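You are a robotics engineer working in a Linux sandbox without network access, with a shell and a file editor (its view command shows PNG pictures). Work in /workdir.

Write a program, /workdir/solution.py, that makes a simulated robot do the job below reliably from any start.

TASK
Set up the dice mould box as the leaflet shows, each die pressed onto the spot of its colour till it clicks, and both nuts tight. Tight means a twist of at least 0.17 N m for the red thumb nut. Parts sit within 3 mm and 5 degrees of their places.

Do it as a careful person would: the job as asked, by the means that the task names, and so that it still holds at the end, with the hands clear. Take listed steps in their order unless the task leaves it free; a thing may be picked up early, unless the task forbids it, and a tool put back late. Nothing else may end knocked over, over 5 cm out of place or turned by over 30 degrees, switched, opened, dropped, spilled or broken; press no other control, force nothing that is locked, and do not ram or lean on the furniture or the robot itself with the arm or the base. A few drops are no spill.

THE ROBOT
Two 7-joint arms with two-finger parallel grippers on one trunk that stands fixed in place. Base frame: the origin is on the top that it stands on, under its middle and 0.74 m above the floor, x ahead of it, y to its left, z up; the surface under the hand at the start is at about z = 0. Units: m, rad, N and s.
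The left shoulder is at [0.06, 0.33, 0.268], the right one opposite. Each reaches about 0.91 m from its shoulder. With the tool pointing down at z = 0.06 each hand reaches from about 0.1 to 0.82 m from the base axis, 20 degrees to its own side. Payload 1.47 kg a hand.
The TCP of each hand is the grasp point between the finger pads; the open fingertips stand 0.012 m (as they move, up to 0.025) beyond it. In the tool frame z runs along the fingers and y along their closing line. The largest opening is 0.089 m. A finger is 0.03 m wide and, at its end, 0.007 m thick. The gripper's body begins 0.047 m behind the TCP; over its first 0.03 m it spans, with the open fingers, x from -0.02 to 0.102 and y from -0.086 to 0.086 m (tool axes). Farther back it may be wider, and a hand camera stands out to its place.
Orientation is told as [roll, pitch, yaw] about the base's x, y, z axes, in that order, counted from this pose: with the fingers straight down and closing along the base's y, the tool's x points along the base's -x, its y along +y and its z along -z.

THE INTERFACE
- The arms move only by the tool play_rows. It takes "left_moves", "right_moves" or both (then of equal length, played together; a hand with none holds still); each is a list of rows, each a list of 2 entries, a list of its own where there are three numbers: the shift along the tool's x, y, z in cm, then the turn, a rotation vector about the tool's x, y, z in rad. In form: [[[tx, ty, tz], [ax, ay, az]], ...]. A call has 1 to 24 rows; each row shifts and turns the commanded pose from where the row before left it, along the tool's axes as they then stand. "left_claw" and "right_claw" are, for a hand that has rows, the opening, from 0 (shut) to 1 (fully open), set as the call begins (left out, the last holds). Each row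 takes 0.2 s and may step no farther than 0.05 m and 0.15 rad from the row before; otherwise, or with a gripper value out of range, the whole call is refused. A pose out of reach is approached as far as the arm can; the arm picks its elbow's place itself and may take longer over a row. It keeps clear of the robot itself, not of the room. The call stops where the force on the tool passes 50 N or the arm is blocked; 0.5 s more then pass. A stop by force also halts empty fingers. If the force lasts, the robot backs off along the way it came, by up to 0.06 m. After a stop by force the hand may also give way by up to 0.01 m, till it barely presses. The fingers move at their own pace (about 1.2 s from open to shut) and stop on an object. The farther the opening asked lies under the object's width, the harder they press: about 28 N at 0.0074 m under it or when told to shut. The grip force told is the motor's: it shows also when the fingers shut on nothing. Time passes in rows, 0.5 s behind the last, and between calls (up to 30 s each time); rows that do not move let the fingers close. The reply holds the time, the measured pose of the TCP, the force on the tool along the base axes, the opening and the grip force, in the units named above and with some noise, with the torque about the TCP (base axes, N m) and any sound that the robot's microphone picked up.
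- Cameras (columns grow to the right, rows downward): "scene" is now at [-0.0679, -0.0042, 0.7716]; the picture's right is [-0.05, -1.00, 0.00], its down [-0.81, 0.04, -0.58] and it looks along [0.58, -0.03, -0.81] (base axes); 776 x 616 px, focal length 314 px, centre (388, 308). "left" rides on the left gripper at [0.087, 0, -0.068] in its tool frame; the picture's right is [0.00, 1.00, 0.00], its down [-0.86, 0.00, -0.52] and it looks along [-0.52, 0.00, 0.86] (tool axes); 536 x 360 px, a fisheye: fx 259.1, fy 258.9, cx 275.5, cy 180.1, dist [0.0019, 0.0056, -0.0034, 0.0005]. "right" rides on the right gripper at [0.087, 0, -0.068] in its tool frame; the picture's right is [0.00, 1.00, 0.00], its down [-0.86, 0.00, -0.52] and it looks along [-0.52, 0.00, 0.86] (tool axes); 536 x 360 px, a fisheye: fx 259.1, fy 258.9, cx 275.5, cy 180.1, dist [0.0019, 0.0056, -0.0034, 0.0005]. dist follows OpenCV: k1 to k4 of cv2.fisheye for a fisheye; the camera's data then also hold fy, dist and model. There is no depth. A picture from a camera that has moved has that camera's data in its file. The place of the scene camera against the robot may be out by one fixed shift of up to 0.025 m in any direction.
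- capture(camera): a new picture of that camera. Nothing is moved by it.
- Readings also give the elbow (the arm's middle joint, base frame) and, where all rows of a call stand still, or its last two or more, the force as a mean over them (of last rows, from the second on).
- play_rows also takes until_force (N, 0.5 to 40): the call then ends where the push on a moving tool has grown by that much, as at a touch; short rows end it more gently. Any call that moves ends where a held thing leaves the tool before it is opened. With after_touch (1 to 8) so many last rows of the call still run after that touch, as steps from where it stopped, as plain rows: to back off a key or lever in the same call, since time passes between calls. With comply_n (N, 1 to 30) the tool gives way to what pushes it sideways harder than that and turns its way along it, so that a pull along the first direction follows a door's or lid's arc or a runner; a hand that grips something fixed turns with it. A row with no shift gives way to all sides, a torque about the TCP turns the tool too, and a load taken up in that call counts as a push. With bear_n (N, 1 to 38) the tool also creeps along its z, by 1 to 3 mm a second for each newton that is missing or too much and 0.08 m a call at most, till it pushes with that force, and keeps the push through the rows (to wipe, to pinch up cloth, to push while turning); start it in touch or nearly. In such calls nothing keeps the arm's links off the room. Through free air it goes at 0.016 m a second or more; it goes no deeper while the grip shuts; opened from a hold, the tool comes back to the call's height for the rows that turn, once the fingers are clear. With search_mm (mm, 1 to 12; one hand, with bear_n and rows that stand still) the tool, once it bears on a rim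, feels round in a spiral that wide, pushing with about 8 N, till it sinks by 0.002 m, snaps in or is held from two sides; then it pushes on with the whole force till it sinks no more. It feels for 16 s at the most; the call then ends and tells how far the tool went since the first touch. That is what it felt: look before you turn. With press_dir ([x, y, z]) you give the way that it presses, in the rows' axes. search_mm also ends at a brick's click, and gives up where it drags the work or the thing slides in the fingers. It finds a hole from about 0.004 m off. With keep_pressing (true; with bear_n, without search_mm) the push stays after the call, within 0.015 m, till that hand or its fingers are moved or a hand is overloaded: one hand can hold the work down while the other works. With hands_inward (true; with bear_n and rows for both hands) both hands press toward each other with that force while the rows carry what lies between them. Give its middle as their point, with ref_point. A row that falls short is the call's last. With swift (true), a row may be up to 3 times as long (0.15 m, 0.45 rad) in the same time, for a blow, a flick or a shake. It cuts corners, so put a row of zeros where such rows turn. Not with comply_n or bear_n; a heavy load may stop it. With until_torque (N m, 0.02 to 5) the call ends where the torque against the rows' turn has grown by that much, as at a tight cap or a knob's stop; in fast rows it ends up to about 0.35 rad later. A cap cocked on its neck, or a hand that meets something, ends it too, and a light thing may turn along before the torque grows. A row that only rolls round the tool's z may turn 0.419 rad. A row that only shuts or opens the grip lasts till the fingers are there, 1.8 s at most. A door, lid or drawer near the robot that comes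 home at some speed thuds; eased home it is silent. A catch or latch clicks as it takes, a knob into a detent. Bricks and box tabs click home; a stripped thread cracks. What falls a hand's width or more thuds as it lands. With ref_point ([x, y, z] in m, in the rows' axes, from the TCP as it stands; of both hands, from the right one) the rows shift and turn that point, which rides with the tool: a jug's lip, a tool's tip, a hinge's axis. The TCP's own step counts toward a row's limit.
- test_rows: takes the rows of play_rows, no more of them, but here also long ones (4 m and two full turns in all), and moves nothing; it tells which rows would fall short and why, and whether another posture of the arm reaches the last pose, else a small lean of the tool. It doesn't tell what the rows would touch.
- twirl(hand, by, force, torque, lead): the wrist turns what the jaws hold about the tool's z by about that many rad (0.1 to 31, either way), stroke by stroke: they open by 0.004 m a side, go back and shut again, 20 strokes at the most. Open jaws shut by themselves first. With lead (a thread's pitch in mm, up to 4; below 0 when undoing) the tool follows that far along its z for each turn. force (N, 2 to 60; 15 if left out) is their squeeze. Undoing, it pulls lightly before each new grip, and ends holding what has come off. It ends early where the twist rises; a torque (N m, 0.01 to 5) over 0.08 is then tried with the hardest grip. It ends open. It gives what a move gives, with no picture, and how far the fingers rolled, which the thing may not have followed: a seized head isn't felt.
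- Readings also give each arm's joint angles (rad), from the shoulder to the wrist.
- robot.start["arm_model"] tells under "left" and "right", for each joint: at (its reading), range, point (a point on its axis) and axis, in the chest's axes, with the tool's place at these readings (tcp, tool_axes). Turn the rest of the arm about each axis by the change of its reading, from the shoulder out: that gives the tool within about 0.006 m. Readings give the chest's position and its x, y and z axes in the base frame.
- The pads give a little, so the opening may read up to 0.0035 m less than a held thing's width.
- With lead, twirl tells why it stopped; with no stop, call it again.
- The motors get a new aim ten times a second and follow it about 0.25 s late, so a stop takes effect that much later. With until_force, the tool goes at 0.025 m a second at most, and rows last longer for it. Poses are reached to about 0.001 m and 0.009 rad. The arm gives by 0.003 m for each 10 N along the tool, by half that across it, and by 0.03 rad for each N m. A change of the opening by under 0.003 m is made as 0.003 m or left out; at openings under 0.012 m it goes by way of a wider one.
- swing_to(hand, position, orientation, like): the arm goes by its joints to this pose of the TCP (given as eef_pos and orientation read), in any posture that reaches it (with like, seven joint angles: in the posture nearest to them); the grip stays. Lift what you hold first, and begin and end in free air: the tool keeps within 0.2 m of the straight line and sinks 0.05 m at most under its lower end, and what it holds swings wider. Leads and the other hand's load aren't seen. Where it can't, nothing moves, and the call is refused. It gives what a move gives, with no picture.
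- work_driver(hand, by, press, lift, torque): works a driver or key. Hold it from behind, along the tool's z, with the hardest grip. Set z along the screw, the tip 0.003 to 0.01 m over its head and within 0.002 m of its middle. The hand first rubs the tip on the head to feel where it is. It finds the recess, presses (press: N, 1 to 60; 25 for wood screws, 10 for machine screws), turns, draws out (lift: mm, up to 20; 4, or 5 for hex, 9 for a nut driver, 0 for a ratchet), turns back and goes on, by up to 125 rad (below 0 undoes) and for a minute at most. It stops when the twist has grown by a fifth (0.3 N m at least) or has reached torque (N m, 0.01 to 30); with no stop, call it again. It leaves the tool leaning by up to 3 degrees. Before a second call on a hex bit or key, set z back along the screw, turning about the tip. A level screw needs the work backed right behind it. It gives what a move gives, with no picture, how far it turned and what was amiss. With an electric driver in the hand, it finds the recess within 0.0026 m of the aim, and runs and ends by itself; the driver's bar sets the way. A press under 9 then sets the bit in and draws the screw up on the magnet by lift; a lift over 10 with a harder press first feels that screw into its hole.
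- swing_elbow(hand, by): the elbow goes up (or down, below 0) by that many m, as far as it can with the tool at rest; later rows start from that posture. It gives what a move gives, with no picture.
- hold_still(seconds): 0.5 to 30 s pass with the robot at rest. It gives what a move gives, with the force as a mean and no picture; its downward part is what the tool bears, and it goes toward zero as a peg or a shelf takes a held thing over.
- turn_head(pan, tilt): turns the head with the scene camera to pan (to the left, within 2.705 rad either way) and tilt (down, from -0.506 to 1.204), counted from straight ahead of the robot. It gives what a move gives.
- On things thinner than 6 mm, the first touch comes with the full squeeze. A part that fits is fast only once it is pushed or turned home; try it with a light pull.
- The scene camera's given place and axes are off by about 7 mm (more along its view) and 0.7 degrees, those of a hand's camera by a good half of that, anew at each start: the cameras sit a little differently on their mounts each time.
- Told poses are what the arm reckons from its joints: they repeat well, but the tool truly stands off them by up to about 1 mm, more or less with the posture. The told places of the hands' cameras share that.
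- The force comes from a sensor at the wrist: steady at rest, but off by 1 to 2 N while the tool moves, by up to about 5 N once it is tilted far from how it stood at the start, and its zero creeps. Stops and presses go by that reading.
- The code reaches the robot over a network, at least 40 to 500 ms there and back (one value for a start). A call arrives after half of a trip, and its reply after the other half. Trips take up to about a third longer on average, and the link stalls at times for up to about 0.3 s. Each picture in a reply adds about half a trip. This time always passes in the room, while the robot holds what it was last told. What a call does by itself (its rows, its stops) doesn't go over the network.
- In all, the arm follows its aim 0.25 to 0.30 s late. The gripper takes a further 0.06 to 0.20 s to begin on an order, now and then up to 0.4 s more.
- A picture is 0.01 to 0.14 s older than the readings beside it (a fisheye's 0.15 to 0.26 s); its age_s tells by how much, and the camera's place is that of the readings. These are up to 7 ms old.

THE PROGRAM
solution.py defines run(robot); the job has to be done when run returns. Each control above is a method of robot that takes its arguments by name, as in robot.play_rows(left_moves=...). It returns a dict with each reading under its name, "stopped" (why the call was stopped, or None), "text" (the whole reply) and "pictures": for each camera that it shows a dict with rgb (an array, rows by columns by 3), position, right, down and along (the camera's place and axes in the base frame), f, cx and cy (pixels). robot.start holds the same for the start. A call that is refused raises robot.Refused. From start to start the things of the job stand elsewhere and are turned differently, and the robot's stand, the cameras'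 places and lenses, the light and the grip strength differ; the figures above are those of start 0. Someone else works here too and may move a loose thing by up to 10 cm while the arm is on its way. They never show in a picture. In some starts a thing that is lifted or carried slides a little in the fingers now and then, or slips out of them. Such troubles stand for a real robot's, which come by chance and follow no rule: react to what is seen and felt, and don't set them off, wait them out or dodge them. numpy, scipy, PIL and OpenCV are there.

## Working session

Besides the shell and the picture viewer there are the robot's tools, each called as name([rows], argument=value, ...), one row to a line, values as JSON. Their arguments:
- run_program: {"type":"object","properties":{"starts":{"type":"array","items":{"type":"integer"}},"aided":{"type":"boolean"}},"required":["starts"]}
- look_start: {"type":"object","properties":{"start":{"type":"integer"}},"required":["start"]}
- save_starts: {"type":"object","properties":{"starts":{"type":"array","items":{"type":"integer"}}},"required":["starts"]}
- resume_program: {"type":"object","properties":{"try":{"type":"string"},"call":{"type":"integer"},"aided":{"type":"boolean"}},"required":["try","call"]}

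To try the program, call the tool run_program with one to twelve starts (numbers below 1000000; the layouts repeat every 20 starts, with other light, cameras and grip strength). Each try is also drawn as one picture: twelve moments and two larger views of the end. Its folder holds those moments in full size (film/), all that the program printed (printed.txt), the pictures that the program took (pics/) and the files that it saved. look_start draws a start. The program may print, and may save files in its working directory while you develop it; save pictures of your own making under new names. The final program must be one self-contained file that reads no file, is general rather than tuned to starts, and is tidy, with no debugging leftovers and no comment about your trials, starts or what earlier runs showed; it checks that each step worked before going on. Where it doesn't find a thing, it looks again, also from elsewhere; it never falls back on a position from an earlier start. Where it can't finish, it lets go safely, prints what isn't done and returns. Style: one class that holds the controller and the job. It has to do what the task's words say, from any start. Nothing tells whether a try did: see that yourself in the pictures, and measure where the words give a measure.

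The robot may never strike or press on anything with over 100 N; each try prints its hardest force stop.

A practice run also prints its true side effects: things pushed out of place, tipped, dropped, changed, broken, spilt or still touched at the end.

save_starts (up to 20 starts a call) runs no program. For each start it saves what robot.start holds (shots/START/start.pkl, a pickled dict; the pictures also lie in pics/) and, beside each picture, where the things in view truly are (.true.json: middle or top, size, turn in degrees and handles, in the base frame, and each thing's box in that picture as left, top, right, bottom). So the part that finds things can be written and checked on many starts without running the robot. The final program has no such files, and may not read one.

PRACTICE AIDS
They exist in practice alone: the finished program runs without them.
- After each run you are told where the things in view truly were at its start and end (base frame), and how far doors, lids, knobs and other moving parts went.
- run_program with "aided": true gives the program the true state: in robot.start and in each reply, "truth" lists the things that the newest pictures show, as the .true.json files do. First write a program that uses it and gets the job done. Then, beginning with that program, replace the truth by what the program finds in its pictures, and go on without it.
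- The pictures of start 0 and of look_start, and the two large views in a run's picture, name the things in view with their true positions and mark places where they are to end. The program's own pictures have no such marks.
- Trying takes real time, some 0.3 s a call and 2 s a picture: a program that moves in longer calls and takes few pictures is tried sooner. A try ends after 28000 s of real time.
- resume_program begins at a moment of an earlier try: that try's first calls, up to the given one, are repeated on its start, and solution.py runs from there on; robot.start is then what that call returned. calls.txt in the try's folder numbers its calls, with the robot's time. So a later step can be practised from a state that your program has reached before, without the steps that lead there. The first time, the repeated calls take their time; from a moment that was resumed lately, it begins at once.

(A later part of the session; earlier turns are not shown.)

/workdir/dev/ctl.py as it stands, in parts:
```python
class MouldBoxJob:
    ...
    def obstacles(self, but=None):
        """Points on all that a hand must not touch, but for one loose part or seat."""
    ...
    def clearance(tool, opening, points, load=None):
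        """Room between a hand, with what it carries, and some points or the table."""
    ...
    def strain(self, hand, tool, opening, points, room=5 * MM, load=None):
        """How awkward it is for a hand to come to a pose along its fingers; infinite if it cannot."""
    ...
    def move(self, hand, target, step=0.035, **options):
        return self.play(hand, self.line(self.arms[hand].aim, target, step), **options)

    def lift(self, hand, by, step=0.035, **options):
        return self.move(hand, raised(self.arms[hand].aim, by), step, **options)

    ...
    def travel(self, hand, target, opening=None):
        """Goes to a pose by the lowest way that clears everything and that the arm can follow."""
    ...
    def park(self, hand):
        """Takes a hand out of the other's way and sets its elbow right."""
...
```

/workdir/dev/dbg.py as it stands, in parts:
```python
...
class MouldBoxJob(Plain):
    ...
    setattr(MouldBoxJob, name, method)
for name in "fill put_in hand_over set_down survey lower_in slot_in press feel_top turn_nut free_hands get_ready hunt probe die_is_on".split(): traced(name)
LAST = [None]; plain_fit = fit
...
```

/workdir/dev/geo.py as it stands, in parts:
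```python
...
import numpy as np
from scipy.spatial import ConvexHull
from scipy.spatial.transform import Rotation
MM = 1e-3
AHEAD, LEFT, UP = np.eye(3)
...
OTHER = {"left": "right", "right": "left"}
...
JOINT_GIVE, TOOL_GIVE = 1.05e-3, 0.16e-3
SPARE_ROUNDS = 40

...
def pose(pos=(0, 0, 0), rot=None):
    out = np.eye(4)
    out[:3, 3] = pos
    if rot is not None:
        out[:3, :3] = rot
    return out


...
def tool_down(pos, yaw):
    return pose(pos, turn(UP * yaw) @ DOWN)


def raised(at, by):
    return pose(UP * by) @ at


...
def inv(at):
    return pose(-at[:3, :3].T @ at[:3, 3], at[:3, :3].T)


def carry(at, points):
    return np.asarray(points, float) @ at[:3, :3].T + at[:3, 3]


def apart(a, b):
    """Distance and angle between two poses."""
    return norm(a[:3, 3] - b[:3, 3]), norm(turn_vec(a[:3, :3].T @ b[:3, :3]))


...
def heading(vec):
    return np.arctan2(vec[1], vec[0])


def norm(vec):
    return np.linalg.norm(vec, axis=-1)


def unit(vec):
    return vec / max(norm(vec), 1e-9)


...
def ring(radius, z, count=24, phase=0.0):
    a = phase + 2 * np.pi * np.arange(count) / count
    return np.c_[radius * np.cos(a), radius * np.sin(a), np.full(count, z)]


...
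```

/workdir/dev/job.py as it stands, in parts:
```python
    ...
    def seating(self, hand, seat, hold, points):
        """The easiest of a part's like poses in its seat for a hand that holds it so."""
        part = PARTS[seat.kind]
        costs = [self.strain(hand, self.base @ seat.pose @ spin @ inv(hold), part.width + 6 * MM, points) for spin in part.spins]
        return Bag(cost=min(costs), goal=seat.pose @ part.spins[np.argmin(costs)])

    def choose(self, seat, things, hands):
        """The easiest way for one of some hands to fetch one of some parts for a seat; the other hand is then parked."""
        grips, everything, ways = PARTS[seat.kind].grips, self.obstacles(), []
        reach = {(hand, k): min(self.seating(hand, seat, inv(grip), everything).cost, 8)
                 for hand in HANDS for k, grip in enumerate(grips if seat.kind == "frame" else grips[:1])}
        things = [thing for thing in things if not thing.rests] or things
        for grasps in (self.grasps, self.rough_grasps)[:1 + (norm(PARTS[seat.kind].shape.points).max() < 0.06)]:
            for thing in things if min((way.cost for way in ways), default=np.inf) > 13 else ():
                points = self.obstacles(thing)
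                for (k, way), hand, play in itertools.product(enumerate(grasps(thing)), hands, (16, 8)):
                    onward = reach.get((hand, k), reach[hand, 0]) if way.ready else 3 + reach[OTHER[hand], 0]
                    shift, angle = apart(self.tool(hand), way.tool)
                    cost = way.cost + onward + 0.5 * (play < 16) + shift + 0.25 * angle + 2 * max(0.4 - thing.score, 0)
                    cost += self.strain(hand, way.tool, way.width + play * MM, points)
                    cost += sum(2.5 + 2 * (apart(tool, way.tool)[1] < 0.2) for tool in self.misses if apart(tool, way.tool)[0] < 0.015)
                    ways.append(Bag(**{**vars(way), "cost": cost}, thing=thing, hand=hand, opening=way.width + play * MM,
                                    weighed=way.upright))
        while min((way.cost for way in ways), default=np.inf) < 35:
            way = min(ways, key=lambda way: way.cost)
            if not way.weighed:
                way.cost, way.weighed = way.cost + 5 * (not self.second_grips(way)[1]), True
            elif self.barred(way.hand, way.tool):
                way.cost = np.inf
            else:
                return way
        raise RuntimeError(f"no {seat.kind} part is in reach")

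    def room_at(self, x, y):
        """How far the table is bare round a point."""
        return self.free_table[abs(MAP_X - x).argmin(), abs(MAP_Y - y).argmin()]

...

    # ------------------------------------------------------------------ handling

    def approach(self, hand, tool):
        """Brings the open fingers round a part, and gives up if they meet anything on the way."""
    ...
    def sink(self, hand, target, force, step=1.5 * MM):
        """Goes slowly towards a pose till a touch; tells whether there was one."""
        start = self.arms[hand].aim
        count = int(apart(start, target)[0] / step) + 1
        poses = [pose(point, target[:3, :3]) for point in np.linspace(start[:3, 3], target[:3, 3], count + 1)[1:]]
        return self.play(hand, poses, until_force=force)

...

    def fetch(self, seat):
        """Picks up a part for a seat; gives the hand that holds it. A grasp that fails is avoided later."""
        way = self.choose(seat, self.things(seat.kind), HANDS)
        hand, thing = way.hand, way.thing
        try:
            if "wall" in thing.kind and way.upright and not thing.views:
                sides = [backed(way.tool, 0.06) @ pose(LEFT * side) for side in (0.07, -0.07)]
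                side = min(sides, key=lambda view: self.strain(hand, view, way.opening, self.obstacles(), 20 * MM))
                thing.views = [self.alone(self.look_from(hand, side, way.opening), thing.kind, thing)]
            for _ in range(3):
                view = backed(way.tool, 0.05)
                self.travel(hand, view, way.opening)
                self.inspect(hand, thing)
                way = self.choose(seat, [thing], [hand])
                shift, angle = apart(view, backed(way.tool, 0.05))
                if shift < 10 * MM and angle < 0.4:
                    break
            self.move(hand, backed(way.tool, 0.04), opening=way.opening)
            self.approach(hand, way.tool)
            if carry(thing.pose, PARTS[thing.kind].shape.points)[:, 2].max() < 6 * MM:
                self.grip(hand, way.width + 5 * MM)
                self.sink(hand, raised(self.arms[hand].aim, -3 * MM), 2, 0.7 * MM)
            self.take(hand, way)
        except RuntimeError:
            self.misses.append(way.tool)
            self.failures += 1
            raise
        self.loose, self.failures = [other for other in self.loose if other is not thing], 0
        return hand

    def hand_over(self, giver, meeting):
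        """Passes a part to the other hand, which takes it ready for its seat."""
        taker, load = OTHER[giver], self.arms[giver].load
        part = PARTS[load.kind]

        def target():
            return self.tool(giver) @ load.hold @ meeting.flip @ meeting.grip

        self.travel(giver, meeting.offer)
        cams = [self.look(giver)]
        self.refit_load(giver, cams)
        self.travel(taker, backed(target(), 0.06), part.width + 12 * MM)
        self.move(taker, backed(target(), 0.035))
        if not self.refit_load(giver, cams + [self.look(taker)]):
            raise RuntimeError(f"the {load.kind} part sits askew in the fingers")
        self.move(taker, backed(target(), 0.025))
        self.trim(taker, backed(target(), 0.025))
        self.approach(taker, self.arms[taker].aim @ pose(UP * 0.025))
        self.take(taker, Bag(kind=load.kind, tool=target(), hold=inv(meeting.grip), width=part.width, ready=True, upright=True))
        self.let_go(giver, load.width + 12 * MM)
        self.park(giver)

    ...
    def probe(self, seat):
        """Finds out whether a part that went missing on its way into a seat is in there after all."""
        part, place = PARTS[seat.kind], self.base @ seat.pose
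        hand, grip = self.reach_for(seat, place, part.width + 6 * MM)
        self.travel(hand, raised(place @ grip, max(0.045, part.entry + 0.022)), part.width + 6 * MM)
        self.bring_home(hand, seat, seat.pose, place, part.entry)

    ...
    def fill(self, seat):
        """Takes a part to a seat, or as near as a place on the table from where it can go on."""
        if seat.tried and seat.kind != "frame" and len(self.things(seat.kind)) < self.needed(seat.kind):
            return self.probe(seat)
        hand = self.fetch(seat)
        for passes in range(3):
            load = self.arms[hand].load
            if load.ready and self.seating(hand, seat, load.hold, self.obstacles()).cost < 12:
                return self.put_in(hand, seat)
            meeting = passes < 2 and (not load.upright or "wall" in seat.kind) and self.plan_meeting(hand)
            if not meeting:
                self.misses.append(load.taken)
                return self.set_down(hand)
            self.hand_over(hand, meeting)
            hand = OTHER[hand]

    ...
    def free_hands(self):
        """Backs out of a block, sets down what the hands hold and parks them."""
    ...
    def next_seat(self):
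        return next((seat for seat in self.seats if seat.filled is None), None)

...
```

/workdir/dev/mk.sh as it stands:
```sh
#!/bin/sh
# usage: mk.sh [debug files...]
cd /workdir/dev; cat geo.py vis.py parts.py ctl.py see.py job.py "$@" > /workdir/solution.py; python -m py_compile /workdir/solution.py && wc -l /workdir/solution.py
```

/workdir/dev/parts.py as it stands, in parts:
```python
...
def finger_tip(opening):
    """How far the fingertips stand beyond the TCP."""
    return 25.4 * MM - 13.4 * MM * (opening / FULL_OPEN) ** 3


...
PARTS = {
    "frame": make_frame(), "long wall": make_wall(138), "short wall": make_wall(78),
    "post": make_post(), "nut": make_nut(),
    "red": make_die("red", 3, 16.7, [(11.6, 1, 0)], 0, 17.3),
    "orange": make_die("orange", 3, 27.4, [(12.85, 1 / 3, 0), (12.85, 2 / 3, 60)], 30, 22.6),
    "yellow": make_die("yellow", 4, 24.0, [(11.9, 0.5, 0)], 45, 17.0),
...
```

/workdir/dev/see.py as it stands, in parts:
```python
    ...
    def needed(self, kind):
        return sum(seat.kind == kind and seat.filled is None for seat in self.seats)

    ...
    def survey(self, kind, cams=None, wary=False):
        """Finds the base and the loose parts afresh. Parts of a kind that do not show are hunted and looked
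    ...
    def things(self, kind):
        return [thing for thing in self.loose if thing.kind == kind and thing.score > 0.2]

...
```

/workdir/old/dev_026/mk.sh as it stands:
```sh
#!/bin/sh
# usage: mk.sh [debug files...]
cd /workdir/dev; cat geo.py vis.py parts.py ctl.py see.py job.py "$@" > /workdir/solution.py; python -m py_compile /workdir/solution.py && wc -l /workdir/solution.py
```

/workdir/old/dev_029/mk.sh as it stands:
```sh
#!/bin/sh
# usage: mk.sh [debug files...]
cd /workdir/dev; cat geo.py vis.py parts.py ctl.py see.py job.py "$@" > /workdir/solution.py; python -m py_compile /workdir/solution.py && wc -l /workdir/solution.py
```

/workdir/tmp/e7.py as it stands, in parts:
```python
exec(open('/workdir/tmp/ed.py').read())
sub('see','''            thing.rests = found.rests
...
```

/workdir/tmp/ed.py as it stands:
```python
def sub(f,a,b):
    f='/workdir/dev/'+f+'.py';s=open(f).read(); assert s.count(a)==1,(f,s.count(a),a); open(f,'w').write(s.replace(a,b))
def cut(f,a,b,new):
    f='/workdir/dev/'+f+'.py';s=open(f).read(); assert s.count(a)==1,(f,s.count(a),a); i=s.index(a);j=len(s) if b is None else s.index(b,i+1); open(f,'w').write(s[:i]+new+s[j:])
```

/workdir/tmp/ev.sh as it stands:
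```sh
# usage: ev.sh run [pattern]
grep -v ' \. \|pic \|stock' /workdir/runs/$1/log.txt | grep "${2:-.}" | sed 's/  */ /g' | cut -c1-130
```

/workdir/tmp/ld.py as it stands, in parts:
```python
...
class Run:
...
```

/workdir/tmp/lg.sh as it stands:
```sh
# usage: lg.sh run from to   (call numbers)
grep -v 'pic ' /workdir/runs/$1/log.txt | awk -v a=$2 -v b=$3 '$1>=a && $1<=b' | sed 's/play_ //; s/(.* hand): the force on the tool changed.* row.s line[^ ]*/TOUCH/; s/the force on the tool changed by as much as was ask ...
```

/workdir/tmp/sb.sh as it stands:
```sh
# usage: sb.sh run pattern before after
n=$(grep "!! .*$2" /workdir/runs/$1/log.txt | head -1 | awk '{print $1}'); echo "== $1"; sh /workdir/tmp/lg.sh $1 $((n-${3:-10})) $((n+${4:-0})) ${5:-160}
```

```bash
cd /workdir && sh tmp/sb.sh 031_start80 "left the tool" 14 2; sh tmp/ev.sh 031_start80 "hunt\|!! fill\|choose short\|inspect short\|barred\|survey" | tail -n 75 | head -50; grep stock runs/031_start80/log.txt | tail -n 18 | head -8| cut -c1-180
```

```text
== 031_start80
 708 1290.9 choose short wall left True 3.2 [436.1 412.6 64.3] open 20
 710 1296.1 . l 14 _claw=0.22 [505.6 411.6 123.6] F [-0.3 0.1 0.5] w19.9 q0.6,0.1,-0.8,2.3,0.1,0.8
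 714 1300.3 . l 2 _claw=0.22 [435.8 412.5 113.3] F [-0.7 0.8 0.4] w19.9 
 716 1301.8 inspect short wall 0.74 [-1.2 -2. -0.1] truth [ 0.1 -0.6 1.2]
 717 1301.8 choose short wall left True 2.7 [434.9 410.6 64.2] open 20
 718 1304.5 . l 1 _claw=0.22 [434.6 411.2 103.1] F [-0.2 0.4 0.1] w19.9 
 719 1308.1 . l 13 force=5 [434.6 410.8 63.3] F [-0.5 0.3 0.4] w19.9 
 720 1310.0 . l 1 _claw=0 [434.5 410.8 63.1] F [-0.5 0.2 0.4] w3.9 
 720 1310.0 put_in left short wall
 722 1312.7 . l 16 [442.6 391.4 139.3] F [-0.4 0.2 0.2] w0.0 row 5 (left hand): the held thing left the tool; the commanded pose is now the measured one q0.6,-0
 722 1312.7 !! put_in row 5 (left hand): the held thing left the tool; the commanded pose is now the measured one
 722 1312.7 !! fill row 5 (left hand): the held thing left the tool; the commanded pose is now the measured one
 722 1312.7 free_hands
 724 1315.0 . l 4 [442. 391.3 179.5] F [-0.2 0.2 0. ] w0.0 
 788 1414.0 !! fill no short wall part is in reach
 788 1414.0 survey short wall
 832 1472.2 hunt short wall 
 848 1504.8 hunt -> True
 848 1504.8 !! fill no short wall part is in reach
 848 1504.8 survey short wall
 893 1563.6 choose short wall left True 3.5 [429.6 413.2 64.9] open 20
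 901 1576.7 inspect short wall 0.46 [-15.3 -4.5 -27.8] truth [-2.4 2.3 11.3]
 902 1576.7 choose short wall left False 10.0 [413.1 369.7 23.7] open 58
 906 1582.6 inspect short wall 0.47 [ 0.4 2.9 -0.3] truth [-2.7 -0.6 11.7]
 907 1582.6 choose short wall left False 11.7 [413.8 372.6 23.4] open 58
 910 1590.1 !! fill the fingers met something
 914 1595.8 survey short wall
 958 1652.3 hunt short wall 
 974 1684.6 hunt -> True
 974 1684.6 !! fill no short wall part is in reach
 974 1684.6 survey short wall
1019 1744.9 hunt short wall 
1035 1778.8 hunt -> True
1035 1778.8 !! fill no short wall part is in reach
1035 1778.8 survey short wall
1079 1838.2 hunt short wall 
1095 1871.8 hunt -> True
1095 1871.8 !! fill no short wall part is in reach
1095 1871.8 survey short wall
1139 1929.9 hunt short wall 
1155 1962.6 hunt -> True
1155 1962.6 !! fill no short wall part is in reach
1155 1962.6 survey short wall
1200 2021.0 choose short wall left True 3.4 [429.4 413.6 64.9] open 20
1208 2034.1 inspect short wall 0.48 [-15.9 -5. -28.6] truth [-1.5 2.4 12.1]
1208 2034.1 !! fill no short wall part is in reach
1212 2040.7 survey short wall
1257 2099.1 hunt short wall 
1273 2131.6 hunt -> True
1273 2131.6 !! fill no short wall part is in reach
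1273 2131.6 survey short wall
1317 2190.1 hunt short wall 
1333 2222.2 hunt -> True
1333 2222.2 !! fill no short wall part is in reach
1333 2222.2 survey short wall
1378 2281.4 choose short wall left True 6.4 [430.5 412.6 65.2] open 20
1387 2298.4 inspect short wall 0.25 [ 0.3 -3.7 1.4] truth [-18.8 2. -18.2]
1387 2298.4 !! fill the short wall part is not where it was
1391 2308.4 survey short wall
1435 2364.7 hunt short wall 
1451 2398.7 hunt -> True
1451 2398.7 !! fill no short wall part is in reach
1451 2398.7 survey short wall
1496 2458.9 hunt short wall 
 772 1381.4   stock frame [ 436 -300    5] 0.84 z1.0 | short wall [430 414  30] 0.19 z1.0 | nut [541 427   7] 0.81 z1.0 | nut [319 306   7] 0.73 z1.0
 832 1472.2   stock frame [ 435 -300    5] 0.85 z1.0 | short wall [430 414  30] 0.18 z1.0 | nut [541 427   7] 0.84 z1.0 | nut [319 306   7] 0.77 z1.0
 892 1563.6   stock frame [ 436 -300    5] 0.84 z1.0 | short wall [430 413  29] 0.20 z1.0 | nut [541 427   7] 0.81 z1.0 | nut [319 306   7] 0.73 z1.0
 958 1652.3   stock frame [ 436 -300    5] 0.84 z1.0 | short wall [430 413  30] 0.19 z1.0 | nut [541 427   7] 0.83 z1.0 | nut [319 306   7] 0.77 z1.0
1019 1744.9   stock frame [ 436 -300    5] 0.85 z1.0 | short wall [431 412  30] 0.16 z1.0 | nut [541 427   7] 0.84 z1.0 | nut [319 306   7] 0.76 z1.0
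1079 1838.2   stock frame [ 436 -300    5] 0.84 z1.0 | short wall [431 413  30] 0.19 z1.0 | nut [541 427   7] 0.79 z1.0 | nut [319 306   7] 0.73 z1.0
1139 1929.9   stock frame [ 436 -300    5] 0.85 z1.0 | short wall [430 413  30] 0.18 z1.0 | nut [541 426   7] 0.83 z1.0 | nut [319 306   7] 0.75 z1.0
1199 2021.0   stock frame [ 436 -300    5] 0.86 z1.0 | short wall [429 414  30] 0.22 z1.0 | nut [541 427   7] 0.81 z1.0 | nut [319 306   7] 0.77 z1.0
```

View /workdir/runs/031_start80/film.png

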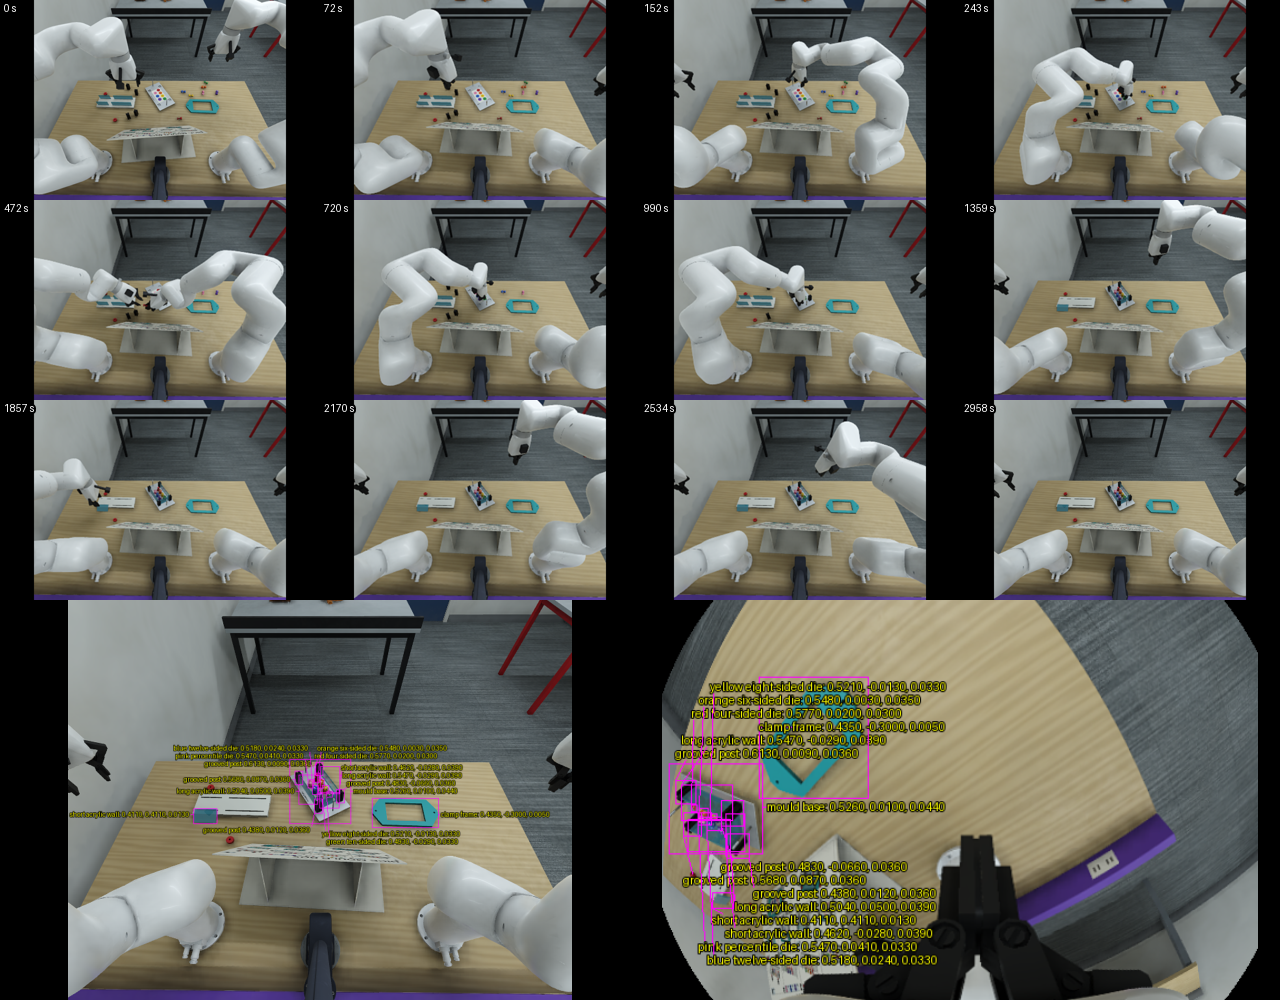

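```bash
cd /workdir && for r in 016_start5 017_start18 020_start18 021_start11 023_start6 024_start6 025_start18; do echo "== $r $(wc -l < runs/$r/calls.txt) $(head -1 runs/$r/calls.txt) | $(head -1 runs/$r/log.txt | cut -c1-60)"; done; tail -n 12 runs/025_start18/solution.py | cut -c1-200; grep "pic " runs/031_start80/log.txt | awk '$1>=716 && $1<=740'; sed -n '722,727p' runs/031_start80/calls.txt
```

```text
== 016_start5 129 1 1.4 s play_rows | 
== 017_start18 175 1 1.6 s play_rows | 
== 020_start18 90 1 1.6 s play_rows | 
== 021_start11 247 1 1.1 s play_rows | 
== 023_start6 212 1 0.9 s play_rows | 
== 024_start6 257 1 0.9 s play_rows | 
== 025_start18 1328 1 1.6 s play_rows | 
            start = j.arms[hand].aim
            a, b = start, backed(tool, 0.25)
            q0, q1 = j.posture(hand, start), q
            path = j.sweep(hand, a, b, q0, q1, np.zeros(3), 0.047) + j.line(b, tool)
            try: text = robot.test_rows(**j.rows(hand, path[::-(len(path) // 24 + 1)][::-1]))["text"]
            except robot.Refused as e: text = "REFUSED " + str(e)
            try: one = robot.test_rows(**j.rows(hand, [tool]))["text"]
            except robot.Refused as e: one = "REFUSED " + str(e)
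            data.append((hand, tool, q, text, one))
            print(hand, p, np.array([lean, way, yaw]), text.replace("\n", " ")[:600], "||", one.replace("\n", " ")[:600], file=out, flush=True)
        j.swing(hand, j.station(hand, *PARK))
    pickle.dump(data, open("probe.pkl", "wb"))
 716 1301.8   pic 84 left
 731 1326.8   pic 85 left
 735 1332.3   pic 86 left
 739 1337.1   pic 87 left
722 1312.7 s play_rows
723 1313.1 s test_rows
724 1315.0 s play_rows
725 1315.5 s test_rows
726 1320.7 s play_rows
727 1322.6 s swing_tohead: cannot open 'runs/016_start5/log.txt' for reading: No such file or directory
head: cannot open 'runs/017_start18/log.txt' for reading: No such file or directory
head: cannot open 'runs/020_start18/log.txt' for reading: No such file or directory
head: cannot open 'runs/021_start11/log.txt' for reading: No such file or directory
head: cannot open 'runs/023_start6/log.txt' for reading: No such file or directory
head: cannot open 'runs/024_start6/log.txt' for reading: No such file or directory
head: cannot open 'runs/025_start18/log.txt' for reading: No such file or directory
```

```bash
cd /workdir && python - <<'E'
exec(open('/workdir/tmp/ed.py').read())
sub('geo','import ConvexHull','import ConvexHull, KDTree')
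sub('job','''    # ------------------------------------------------------------------ handling
''','''    def way_out(self, wall):
        """The shortest shift to bare table for a wall that lies on or against something; else None."""
        part, points = PARTS[wall.kind], self.obstacles(wall)
        middle, normal = carry(wall.pose, part.middle), wall.pose[:3, 1] * np.sign(wall.pose[2, 1])
        shadow = KDTree(carry(wall.pose, part.shape.cloud)[:, :2])

        def near(shift, margin=4 * MM):
            return shadow.query((points - shift)[:, :2], distance_upper_bound=margin)[0] < margin

        def blocked(shift):
            return (near(shift) & ~near(0) & ((points - shift - middle) @ normal > 0)).any()

        if normal[2] < 0.8 or not near(0, 15 * MM).any():
            return None
        for distance, way in itertools.product(np.arange(0.03, 0.2, 0.015), ring(1, 0)):
            free = self.room_at(*(middle + (distance + 0.05) * way)[:2]) > 0.01 and not near(distance * way, 0.03).any()
            if free and not any(map(blocked, np.linspace(0, distance * way, 9))):
                return distance * way
        return None

    # ------------------------------------------------------------------ handling
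''')
sub('job','''    def hand_over(self, giver, meeting):''','''    def drag_clear(self, wall):
        """Slides a fallen wall, whose edges the fingers cannot get at, under the fingertips; tells whether it did."""
        shift, points = self.way_out(wall), self.obstacles(wall)
        if shift is None:
            return False
        spot = carry(wall.pose, PARTS[wall.kind].middle) + 8 * MM * unit(shift) + UP * (finger_tip(0) + 6 * MM)
        tools = [tool_down(spot, heading(shift) + yaw) for yaw in np.arange(4) * np.pi / 2]
        cost, hand, k = min((sum(self.strain(hand, at, 0, points) for at in (tool, pose(shift) @ tool)), hand, k)
                            for hand in HANDS for k, tool in enumerate(tools))
        if cost > 15 or sum(norm(tool[:3, 3] - spot) < 0.015 for tool in self.misses) > 1:
            return False
        self.misses.append(tools[k])
        self.park(OTHER[hand])
        self.travel(hand, raised(tools[k], 0.03), 0.0)
        strokes = int(norm(shift) / 0.05) + 1
        for _ in range(strokes * self.sink(hand, raised(tools[k], -0.015), 3)):
            self.move(hand, pose(shift / strokes) @ self.arms[hand].aim, 3 * MM, expect="", bear_n=5)
            self.arms[hand].aim = self.tool(hand)
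        self.lift(hand, 0.04)
        return True

    def hand_over(self, giver, meeting):''')
sub('job','''            return self.probe(seat)
''','''            return self.probe(seat)
        if "wall" in seat.kind and any(map(self.drag_clear, self.things(seat.kind))):
            return self.survey(seat.kind)
''')
sub('dbg','hunt probe','hunt drag_clear probe')
E
cat > tmp/res.py <<'E'
# usage: res.py run pic  -> dev/resume.py with the state of that picture
import sys,base64,zlib
exec(open('/workdir/tmp/ld.py').read())
r=Run(sys.argv[1]); st=r.V[int(sys.argv[2])][4]
open('/workdir/dev/resume.py','w').write('''
import base64, zlib
STATE = pickle.loads(zlib.decompress(base64.b64decode(%r)))
SPARE_ROUNDS = %d - sum(x.filled is not None for st in STATE["steps"] for x in st)
def get_ready(s):
    s.arms, s.steps, s.base, s.leaflet, s.rack = (STATE[k] for k in ("arms", "steps", "base", "leaflet", "rack"))
    s.seats = [x for st in s.steps for x in st]; s.loose = STATE["loose"]
    for t in s.loose: t.views = []; t.rests = PARTS[t.kind].rests[t.ri or 0]
    for h, a in s.arms.items(): a.aim = s.tool(h)
    PREPARE(s)
    s.free_hands(); s.survey(s.next_seat().kind)
MouldBoxJob.get_ready = get_ready
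def PREPARE(s): pass
'''%(base64.b64encode(zlib.compress(pickle.dumps(st))),int(sys.argv[3])))
E
OMP_NUM_THREADS=1 python tmp/res.py 031_start80 85 8 && cat > dev/stop.py <<'E'
def stop_at(s, seat, f=MouldBoxJob.fill):
    if seat.kind == "frame": s.tight = True
    else: return f(s, seat)
MouldBoxJob.fill = stop_at
E
sh dev/mk.sh dbg.py resume.py stop.py
```

```text
1954 /workdir/solution.py
```

resume_program(try="031_start80", call=724, aided=true)

```text
start 80: the program ran to its end; ended at 1325 s after 5 calls; force stops 0; side effects: none; picture: runs/032_start80/film.png
truly, at the start (base frame, m): mould base middle [0.526, 0.01, 0.044], turned -150.0 degrees; grooved post middle [0.364, 0.166, 0.029], turned 78.0 degrees; grooved post middle [0.596, 0.255, 0.029], turned -12.0 degrees; grooved post middle [0.338, 0.214, 0.029], turned 29.0 degrees; grooved post middle [0.541, 0.184, 0.029], turned -93.0 degrees; long acrylic wall middle [0.433, 0.275, 0.03], turned 89.0 degrees; long acrylic wall middle [0.489, 0.274, 0.03], turned 89.0 degrees; short acrylic wall middle [0.436, 0.41, 0.03], turned 89.0 degrees; short acrylic wall middle [0.492, 0.409, 0.03], turned 89.0 degrees; clamp frame middle [0.435, -0.3, 0.005], turned 88.0 degrees; red four-sided die middle [0.336, -0.128, 0.006], turned 6.0 degrees; orange six-sided die middle [0.613, -0.339, 0.01], turned -174.0 degrees; yellow eight-sided die middle [0.528, -0.232, 0.009], turned 177.0 degrees; green ten-sided die middle [0.664, -0.368, 0.01], turned -130.0 degrees; pink percentile die middle [0.552, -0.325, 0.01], turned -15.0 degrees; blue twelve-sided die middle [0.566, -0.173, 0.01], turned 177.0 degrees
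truly, at the end (base frame, m): mould base middle [0.526, 0.01, 0.044], turned -150.0 degrees; grooved post middle [0.483, -0.066, 0.036], turned 30.0 degrees; grooved post middle [0.568, 0.087, 0.036], turned -60.0 degrees; grooved post middle [0.613, 0.009, 0.036], turned 29.0 degrees; grooved post middle [0.438, 0.012, 0.036], turned -150.0 degrees; long acrylic wall middle [0.504, 0.05, 0.039], turned 30.0 degrees; long acrylic wall middle [0.547, -0.029, 0.039], turned -150.0 degrees; short acrylic wall middle [0.412, 0.411, 0.013], turned 89.0 degrees; short acrylic wall middle [0.462, -0.028, 0.039], turned -60.0 degrees; clamp frame middle [0.435, -0.3, 0.005], turned 88.0 degrees; red four-sided die middle [0.577, 0.02, 0.03], turned -81.0 degrees; orange six-sided die middle [0.548, 0.003, 0.035], turned -138.0 degrees; yellow eight-sided die middle [0.521, -0.013, 0.033], turned -34.0 degrees; green ten-sided die middle [0.493, -0.029, 0.033], turned -126.0 degrees; pink percentile die middle [0.547, 0.041, 0.033], turned -114.0 degrees; blue twelve-sided die middle [0.518, 0.024, 0.033], turned 153.0 degrees
Not done: the green part, the yellow part, the orange part, the red part, the purple part, the blue part, the pink part, the post part, the post part, the post part, the post part, the long wall part, the long wall part, the short wall part, the short wall part, the frame part, the nut part, the nut part, tightening the nuts.
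t=1325 calls=5 pics=0 cpu=1 mem=91
```

```bash
cd /workdir && python - <<'E'
s=open('tmp/res.py').read()
s=s.replace('''SPARE_ROUNDS = %d - sum(x.filled is not None for st in STATE["steps"] for x in st)
def get_ready(s):
''','''def get_ready(s):
    global SPARE_ROUNDS
    SPARE_ROUNDS = %d - sum(x.filled is not None for st in STATE["steps"] for x in st)
''')
open('tmp/res.py','w').write(s)
E
OMP_NUM_THREADS=1 python tmp/res.py 031_start80 85 8 && sh dev/mk.sh dbg.py resume.py stop.py
```

```text
1955 /workdir/solution.py
```

resume_program(try="031_start80", call=724, aided=true)

```text
start 80: the program ran to its end; ended at 1330 s after 9 calls; force stops 0; side effects: none; picture: runs/033_start80/film.png
truly, at the start (base frame, m): mould base middle [0.526, 0.01, 0.044], turned -150.0 degrees; grooved post middle [0.364, 0.166, 0.029], turned 78.0 degrees; grooved post middle [0.596, 0.255, 0.029], turned -12.0 degrees; grooved post middle [0.338, 0.214, 0.029], turned 29.0 degrees; grooved post middle [0.541, 0.184, 0.029], turned -93.0 degrees; long acrylic wall middle [0.433, 0.275, 0.03], turned 89.0 degrees; long acrylic wall middle [0.489, 0.274, 0.03], turned 89.0 degrees; short acrylic wall middle [0.436, 0.41, 0.03], turned 89.0 degrees; short acrylic wall middle [0.492, 0.409, 0.03], turned 89.0 degrees; clamp frame middle [0.435, -0.3, 0.005], turned 88.0 degrees; red four-sided die middle [0.336, -0.128, 0.006], turned 6.0 degrees; orange six-sided die middle [0.613, -0.339, 0.01], turned -174.0 degrees; yellow eight-sided die middle [0.528, -0.232, 0.009], turned 177.0 degrees; green ten-sided die middle [0.664, -0.368, 0.01], turned -130.0 degrees; pink percentile die middle [0.552, -0.325, 0.01], turned -15.0 degrees; blue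 twelve-sided die middle [0.566, -0.173, 0.01], turned 177.0 degrees
truly, at the end (base frame, m): mould base middle [0.526, 0.01, 0.044], turned -150.0 degrees; grooved post middle [0.483, -0.066, 0.036], turned 30.0 degrees; grooved post middle [0.568, 0.087, 0.036], turned -60.0 degrees; grooved post middle [0.613, 0.009, 0.036], turned 29.0 degrees; grooved post middle [0.438, 0.012, 0.036], turned -150.0 degrees; long acrylic wall middle [0.504, 0.05, 0.039], turned 30.0 degrees; long acrylic wall middle [0.547, -0.029, 0.039], turned -150.0 degrees; short acrylic wall middle [0.412, 0.411, 0.013], turned 89.0 degrees; short acrylic wall middle [0.462, -0.028, 0.039], turned -60.0 degrees; clamp frame middle [0.435, -0.3, 0.005], turned 88.0 degrees; red four-sided die middle [0.577, 0.02, 0.03], turned -81.0 degrees; orange six-sided die middle [0.548, 0.003, 0.035], turned -138.0 degrees; yellow eight-sided die middle [0.521, -0.013, 0.033], turned -34.0 degrees; green ten-sided die middle [0.493, -0.029, 0.033], turned -126.0 degrees; pink percentile die middle [0.547, 0.041, 0.033], turned -114.0 degrees; blue twelve-sided die middle [0.518, 0.024, 0.033], turned 153.0 degrees
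r t in s.loose])
                                                                                                 ~~~~~^^^
  File "solution.py", line 1881, in plain
    def plain(t): return Bag(**{k: v for k, v in vars(t).items() if k not in ("rests", "views")}, ri=next((i for i, r in enumerate(PARTS[t.kind].rests) if r is t.rests), None))
                         ~~~^^^^^^^^^^^^^^^^^^^^^^^^^^^^^^^^^^^^^^^^^^^^^^^^^^^^^^^^^^^^^^^^^^^^^^^^^^^^^^^^^^^^^^^^^^^^^^^^^^^^^^^^^^^^^^^^^^^^^^^^^^^^^^^^^^^^^^^^^^^^^^^^^^^^
TypeError: types.SimpleNamespace() got multiple values for keyword argument 'ri'

t=1329 calls=9 pics=1 cpu=1 mem=106
```

```bash
cd /workdir && sed -i 's/rests\[t.ri or 0\]/rests[vars(t).pop("ri") or 0]/' tmp/res.py && OMP_NUM_THREADS=1 python tmp/res.py 031_start80 85 8 && sh dev/mk.sh dbg.py resume.py stop.py
```

```text
1955 /workdir/solution.py
```

resume_program(try="031_start80", call=724, aided=true)

```text
start 80: the program ran to its end; ended at 2061 s after 489 calls; force stops 0; side effects: none; picture: runs/034_start80/film.png
truly, at the start (base frame, m): mould base middle [0.526, 0.01, 0.044], turned -150.0 degrees; grooved post middle [0.364, 0.166, 0.029], turned 78.0 degrees; grooved post middle [0.596, 0.255, 0.029], turned -12.0 degrees; grooved post middle [0.338, 0.214, 0.029], turned 29.0 degrees; grooved post middle [0.541, 0.184, 0.029], turned -93.0 degrees; long acrylic wall middle [0.433, 0.275, 0.03], turned 89.0 degrees; long acrylic wall middle [0.489, 0.274, 0.03], turned 89.0 degrees; short acrylic wall middle [0.436, 0.41, 0.03], turned 89.0 degrees; short acrylic wall middle [0.492, 0.409, 0.03], turned 89.0 degrees; clamp frame middle [0.435, -0.3, 0.005], turned 88.0 degrees; red four-sided die middle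 [0.336, -0.128, 0.006], turned 6.0 degrees; orange six-sided die middle [0.613, -0.339, 0.01], turned -174.0 degrees; yellow eight-sided die middle [0.528, -0.232, 0.009], turned 177.0 degrees; green ten-sided die middle [0.664, -0.368, 0.01], turned -130.0 degrees; pink percentile die middle [0.552, -0.325, 0.01], turned -15.0 degrees; blue twelve-sided die middle [0.566, -0.173, 0.01], turned 177.0 degrees
truly, at the end (base frame, m): mould base middle [0.526, 0.01, 0.044], turned -150.0 degrees; grooved post middle [0.483, -0.066, 0.036], turned 30.0 degrees; grooved post middle [0.568, 0.087, 0.036], turned -60.0 degrees; grooved post middle [0.613, 0.009, 0.036], turned 29.0 degrees; grooved post middle [0.438, 0.012, 0.036], turned -150.0 degrees; long acrylic wall middle [0.504, 0.05, 0.039], turned 30.0 degrees; long acrylic wall middle [0.547, -0.029, 0.039], turned -150.0 degrees; short acrylic wall middle [0.405, 0.412, 0.011], turned 89.0 degrees; short acrylic wall middle [0.462, -0.028, 0.039], turned -60.0 degrees; clamp frame middle [0.435, -0.3, 0.005], turned 88.0 degrees; red four-sided die middle [0.577, 0.02, 0.03], turned -81.0 degrees; orange six-sided die middle [0.548, 0.003, 0.035], turned -138.0 degrees; yellow eight-sided die middle [0.521, -0.013, 0.033], turned -34.0 degrees; green ten-sided die middle [0.493, -0.029, 0.033], turned -126.0 degrees; pink percentile die middle [0.547, 0.041, 0.033], turned -114.0 degrees; blue twelve-sided die middle [0.518, 0.024, 0.033], turned 153.0 degrees
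Setback: no green part is in reach
Setback: the short wall part is not where it was
Setback: the short wall part is not where it was
Setback: no short wall part is in reach
Setback: the short wall part is not where it was
Setback: the short wall part is not where it was
Not done: the short wall part, the frame part, the nut part, the nut part, tightening the nuts.
t=2061 calls=489 pics=100 cpu=50 mem=223
```

```bash
cd /workdir && sh tmp/ev.sh 034_start80 "hunt\|drag\|!! fill\|inspect\|choose"; grep stock runs/034_start80/log.txt | cut -c1-110; n=$(grep -m1 drag_clear runs/034_start80/log.txt | awk '{print $1}'); grep -B3 -A3 "ear_n=5" runs/034_start80/log.txt | sed 's/  */ /g' | cut -c1-170
```

```text
 50 1383.5 hunt short wall 
 66 1417.7 hunt -> True
 66 1417.7 !! fill no green part is in reach
 110 1479.7 hunt short wall 
 126 1513.4 hunt -> True
 126 1513.4 drag_clear short wall
 133 1534.6 drag_clear -> True
 177 1593.3 hunt short wall 
 193 1625.8 hunt -> True
 193 1625.8 drag_clear short wall
 199 1647.0 drag_clear -> True
 243 1705.8 drag_clear short wall
 243 1705.8 drag_clear -> False
 244 1705.8 choose short wall left True 3.1 [424.7 412.9 65.5] open 20
 252 1718.5 inspect short wall 0.23 [ -5.2 9.1 -28.1] truth [-14.5 -10. 8.9]
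 252 1718.5 !! fill the short wall part is not where it was
 301 1784.7 drag_clear short wall
 301 1784.7 drag_clear -> False
 302 1784.7 choose short wall left True 6.1 [424.9 412.8 65.6] open 20
 311 1800.7 inspect short wall 0.29 [-0.1 -5.2 1.4] truth [-19.8 4.4 -20.6]
 311 1800.7 !! fill the short wall part is not where it was
 359 1868.0 hunt short wall 
 375 1901.8 hunt -> True
 375 1901.8 drag_clear short wall
 375 1901.8 drag_clear -> False
 375 1901.8 !! fill no short wall part is in reach
 419 1961.9 drag_clear short wall
 419 1961.9 drag_clear -> False
 420 1961.9 choose short wall left True 10.1 [424.7 413.3 65.4] open 20
 428 1974.1 inspect short wall 0.30 [ -5. 9.6 -26.6] truth [-14.8 -10.9 7.6]
 428 1974.1 !! fill the short wall part is not where it was
 476 2040.9 drag_clear short wall
 476 2040.9 drag_clear -> False
 477 2040.9 choose short wall left True 12.9 [424.8 419.2 64.6] open 20
 485 2053.7 inspect short wall 0.09 [-9.8 1.5 -0.1] truth [ -9.8 -2.9 -19.1]
 485 2053.7 !! fill the short wall part is not where it was
  50 1383.5   stock frame [ 436 -300    5] 0.84 z1.0 | short wall [430 414  30] 0.18 z1.0 | nut [541 427   7] 
 110 1479.7   stock frame [ 436 -300    5] 0.83 z1.0 | short wall [430 414  29] 0.20 z1.0 | nut [541 427   7] 
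 177 1593.3     stock frame [ 436 -300    5] 0.83 z1.0 | short wall [431 413  30] 0.20 z1.0 | nut [541 427   7
 243 1705.8     stock frame [ 436 -300    5] 0.84 z1.0 | short wall [425 413  30] 0.38 z1.0 | nut [541 426   7
 301 1784.7   stock frame [ 436 -300    5] 0.83 z1.0 | short wall [425 413  30] 0.36 z1.0 | nut [541 427   7] 
 359 1868.0   stock frame [ 436 -300    5] 0.85 z1.0 | short wall [425 413  30] 0.34 z1.0 | nut [541 427   7] 
 419 1961.9   stock frame [ 436 -300    5] 0.85 z1.0 | short wall [425 413  30] 0.37 z1.0 | nut [541 427   7] 
 476 2040.9   stock frame [ 435 -300    5] 0.83 z1.0 | short wall [425 413  30] 0.38 z1.0 | nut [541 427   7] 
 127 1517.0 . swing l 0 [370.6 406.7 360.1] F [ 0. 0.9 -0.1] w59.7 q-0.2,-0.5,0.0,2.1,-0.0,1.5
 129 1520.1 . play_ l 8 _claw=0 [404.6 416.1 74.8] F [-0.1 0.8 0. ] w0.0 
 130 1525.9 . play_ l 24 force=3 [405.4 416. 42.2] F [-0.3 0.8 0.2] w0.0 stopped in row 24 (left hand): the force on the tool changed by as much as was asked; the command
 131 1529.6 . play_ l 13 ear_n=5 [379.2 431. 30. ] F [-0.8 -0.3 1.6] w0.0 
 132 1533.2 . play_ l 13 ear_n=5 [355.4 445.8 24.6] F [ 1.8 -1. 4.4] w0.0 
 133 1534.6 . play_ l 2 [353.7 445.8 62.4] F [-0.2 0.8 0. ] w0.0 
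 133 1534.6 drag_clear -> True
 133 1534.6 survey short wall
--
 194 1630.3 . swing l 0 [370.7 407.5 360.4] F [-0.1 0.5 0.1] w59.7 q-0.3,-0.5,0.0,2.1,0.0,1.5
 196 1633.8 . play_ l 10 _claw=0 [399.4 414.9 72.3] F [0.2 0.5 0.4] w0.0 
 197 1639.9 . play_ l 24 force=3 [400.3 415. 38.3] F [-0.2 0.7 0.4] w0.0 stopped in row 24 (left hand): the force on the tool changed by as much as was asked; the command
 198 1644.7 . play_ l 19 ear_n=5 [359.1 426.9 24.6] F [ 3. -0.7 5.8] w0.0 q-0.5,-0.0,0.2,2.8,0.0,0.4
 199 1647.0 . play_ l 2 [356.9 425.5 61. ] F [-0.1 0.7 0.1] w0.0 
 199 1647.0 drag_clear -> True
 199 1647.0 survey short wall
```

```bash
cd /workdir && python - <<'E'
exec(open('/workdir/tmp/ed.py').read())
cut('job','    def way_out(self, wall):','    # ------------------------------------------------------------------ handling','''    def pushes(self, wall):
        """Ways to push a fallen wall by a low edge, each till it is free or something would be in the way."""
        part, points = PARTS[wall.kind], self.obstacles(wall)
        cloud, middle = carry(wall.pose, part.shape.cloud), carry(wall.pose, part.middle)
        shadow, normal = KDTree(cloud[:, :2]), wall.pose[:3, 1] * np.sign(wall.pose[2, 1])

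        def near(shift, margin=3 * MM):
            return shadow.query((points - shift)[:, :2], distance_upper_bound=margin)[0] < margin

        for axis, sign, yaw, aside in itertools.product((0, 2), (1, -1), range(4), (0, 5 * MM, -5 * MM)):
            way = unit(sign * wall.pose[:3, axis] * [1, 1, 0])
            along = (cloud - middle) @ way
            floor = cloud[along < along.min() + 5 * MM, 2].min()
            spot = middle * [1, 1, 0] + (along.min() - (21, 13)[yaw % 2] * MM) * way + aside * np.cross(UP, way)
            tool, shift = tool_down(spot + UP * (floor + finger_tip(0) + 3 * MM), heading(way) + yaw * np.pi / 2), 0 * way
            while (norm(shift) < 0.18 and self.clearance(pose(shift) @ tool, 0, points) > MM and near(shift, 0.025).any()
                   and not (near(shift) & ~near(0) & ((points - shift - middle) @ normal > MM)).any()):
                shift = shift + 4 * MM * way
            if norm(shift) > 0.015 and floor < cloud[:, 2].min() + 3 * MM:
                yield Bag(tool=tool, shift=shift - 4 * MM * way, cost=8 * norm(shift) + 60 * abs(aside) - 0.5 * (yaw % 2))

''')
cut('job','    def drag_clear(self, wall):','    def hand_over','''    def shove(self, wall):
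        """Pushes a wall whose edges the fingers cannot get round into a new place; tells whether it did."""
        points, best = self.obstacles(wall), Bag(cost=15)
        for push, hand in itertools.product(self.pushes(wall), HANDS):
            cost = push.cost + max(self.strain(hand, at, 0, points) for at in (push.tool, pose(push.shift) @ push.tool))
            cost += 4 * sum(apart(tool, push.tool)[0] < 0.015 for tool in self.misses)
            best = Bag(cost=cost, push=push, hand=hand) if cost < best.cost else best
        if best.cost == 15:
            return False
        hand, push = best.hand, best.push
        self.misses.append(push.tool)
        self.park(OTHER[hand])
        self.travel(hand, raised(push.tool, 0.04), 0.0)
        self.approach(hand, push.tool)
        self.sink(hand, raised(self.arms[hand].aim, -6 * MM), 2, 0.7 * MM)
        self.move(hand, pose(push.shift + 0.7 * MM * UP) @ self.arms[hand].aim, 4 * MM, until_force=6)
        self.lift(hand, 0.04)
        return True

''')
sub('job','''        if "wall" in seat.kind and any(map(self.drag_clear, self.things(seat.kind))):
            return self.survey(seat.kind)
        hand = self.fetch(seat)
''','''        way = self.choose(seat, self.things(seat.kind), HANDS)
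        fallen = [thing for thing in self.things(seat.kind) if "wall" in seat.kind and abs(thing.pose[2, 1]) > 0.5]
        if way.cost > 13 and any(map(self.shove, fallen)):
            return self.survey(seat.kind, wary=True)
        hand = self.fetch(seat, way)
''')
sub('job','''    def fetch(self, seat):
        """Picks up a part for a seat; gives the hand that holds it. A grasp that fails is avoided later."""
        way = self.choose(seat, self.things(seat.kind), HANDS)
''','''    def fetch(self, seat, way):
        """Picks up a part for a seat; gives the hand that holds it. A grasp that fails is avoided later."""
''')
sub('dbg','drag_clear','shove')
E
grep -n "choose" dev/*.py
```

```text
dev/dbg.py:76:    def choose(s, *a):
dev/dbg.py:77:        w = Plain.choose(s, *a); log(s.t(), "choose", w.kind, w.hand, w.ready, "%.1f" % w.cost, xyz(w.tool), "open %.0f" % (w.opening * 1e3)); return w
dev/job.py:53:    def choose(self, seat, things, hands):
dev/job.py:194:                way = self.choose(seat, [thing], [hand])
dev/job.py:448:        way = self.choose(seat, self.things(seat.kind), HANDS)
dev/see.py:133:        choose = np.random.default_rng(0).permutation
dev/see.py:135:        return [(rest.look.colour, weight, choose(some)[:40]) for weight, some in ((1, inside), (-0.6, outside), (-0.4, ends))]
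```

```bash
cd /workdir && python - <<'E'
exec(open('/workdir/tmp/ed.py').read())
sub('job','''    def fetch(self, seat, way):
        """Picks up a part for a seat; gives the hand that holds it. A grasp that fails is avoided later."""
''','''    def fetch(self, seat):
        """Picks up a part for a seat; gives the hand that holds it. A grasp that fails is avoided later."""
        way = self.choose(seat, self.things(seat.kind), HANDS)
''')
sub('job','''        if seat.tried and seat.kind != "frame" and len(self.things(seat.kind)) < self.needed(seat.kind):
            return self.probe(seat)
        way = self.choose(seat, self.things(seat.kind), HANDS)
        fallen = [thing for thing in self.things(seat.kind) if "wall" in seat.kind and abs(thing.pose[2, 1]) > 0.5]
        if way.cost > 13 and any(map(self.shove, fallen)):
            return self.survey(seat.kind, wary=True)
        hand = self.fetch(seat, way)
''','''        things = self.things(seat.kind)
        if seat.tried and seat.kind != "frame" and len(things) < self.needed(seat.kind):
            return self.probe(seat)
        fallen = [thing for thing in things if "wall" in seat.kind and abs(thing.pose[2, 1]) > 0.5]
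        if fallen and all(way.cost > AWKWARD for thing in things for way in self.ways(seat, thing, HANDS)) and any(map(self.shove, fallen)):
            return self.survey(seat.kind, wary=True)
        hand = self.fetch(seat)
''')
cut('job','    def choose(self, seat, things, hands):','        while min((way.cost','''    def ways(self, seat, thing, hands):
        """The ways for some hands to fetch a part for a seat, each with its cost; rough ones only if all else is awkward."""
        part, everything, points, ways = PARTS[seat.kind], self.obstacles(), self.obstacles(thing), []
        reach = {(hand, k): min(self.seating(hand, seat, inv(grip), everything).cost, 8)
                 for hand in HANDS for k, grip in enumerate(part.grips if seat.kind == "frame" else part.grips[:1])}
        for grasps in (self.grasps, self.rough_grasps):
            for (k, way), hand, play in itertools.product(enumerate(grasps(thing)), hands, (16, 8)):
                onward = reach.get((hand, k), reach[hand, 0]) if way.ready else 3 + reach[OTHER[hand], 0]
                shift, angle = apart(self.tool(hand), way.tool)
                cost = way.cost + onward + 0.5 * (play < 16) + shift + 0.25 * angle + 2 * max(0.4 - thing.score, 0)
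                cost += self.strain(hand, way.tool, way.width + play * MM, points)
                cost += sum(2.5 + 2 * (apart(tool, way.tool)[1] < 0.2) for tool in self.misses if apart(tool, way.tool)[0] < 0.015)
                ways.append(Bag(**{**vars(way), "cost": cost}, thing=thing, hand=hand, opening=way.width + play * MM,
                                weighed=way.upright))
            if norm(part.shape.points).max() > 0.06 or any(way.cost < AWKWARD for way in ways):
                break
        return ways

    def choose(self, seat, things, hands):
        """The easiest way to fetch one of some parts for a seat, a fallen one first; the other hand is then parked."""
        ways = [way for thing in things for way in self.ways(seat, thing, hands)]
        for way in ways if not all(thing.rests for thing in things) else ():
            way.cost += AWKWARD * bool(way.thing.rests)
''')
sub('geo','SPARE_ROUNDS = 40','AWKWARD = 13\nSPARE_ROUNDS = 40')
sub('job','''if carry(thing.pose, PARTS[thing.kind].shape.points)[:, 2].max() < 6 * MM:''','''if np.ptp(carry(thing.pose, PARTS[thing.kind].shape.points)[:, 2]) < 8 * MM:''')
E
python - <<'E'
exec("".join(open('/workdir/dev/'+f).read() for f in ("geo.py","vis.py","parts.py")))
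print({k:round(norm(p.shape.points).max(),4) for k,p in PARTS.items()})
E
sed -i 's/s.free_hands(); s.survey(s.next_seat().kind)/s.free_table = 0; raise RuntimeError("resumed")/' tmp/res.py
OMP_NUM_THREADS=1 python tmp/res.py 031_start80 85 8 && sh dev/mk.sh dbg.py resume.py stop.py
```

```text
{'frame': np.float64(0.1169), 'long wall': np.float64(0.0852), 'short wall': np.float64(0.0634), 'post': np.float64(0.0583), 'nut': np.float64(0.0188), 'red': np.float64(0.0333), 'orange': np.float64(0.0419), 'yellow': np.float64(0.0385), 'green': np.float64(0.0375), 'pink': np.float64(0.0375), 'blue': np.float64(0.0375), 'purple': np.float64(0.0395)}
1963 /workdir/solution.py
```

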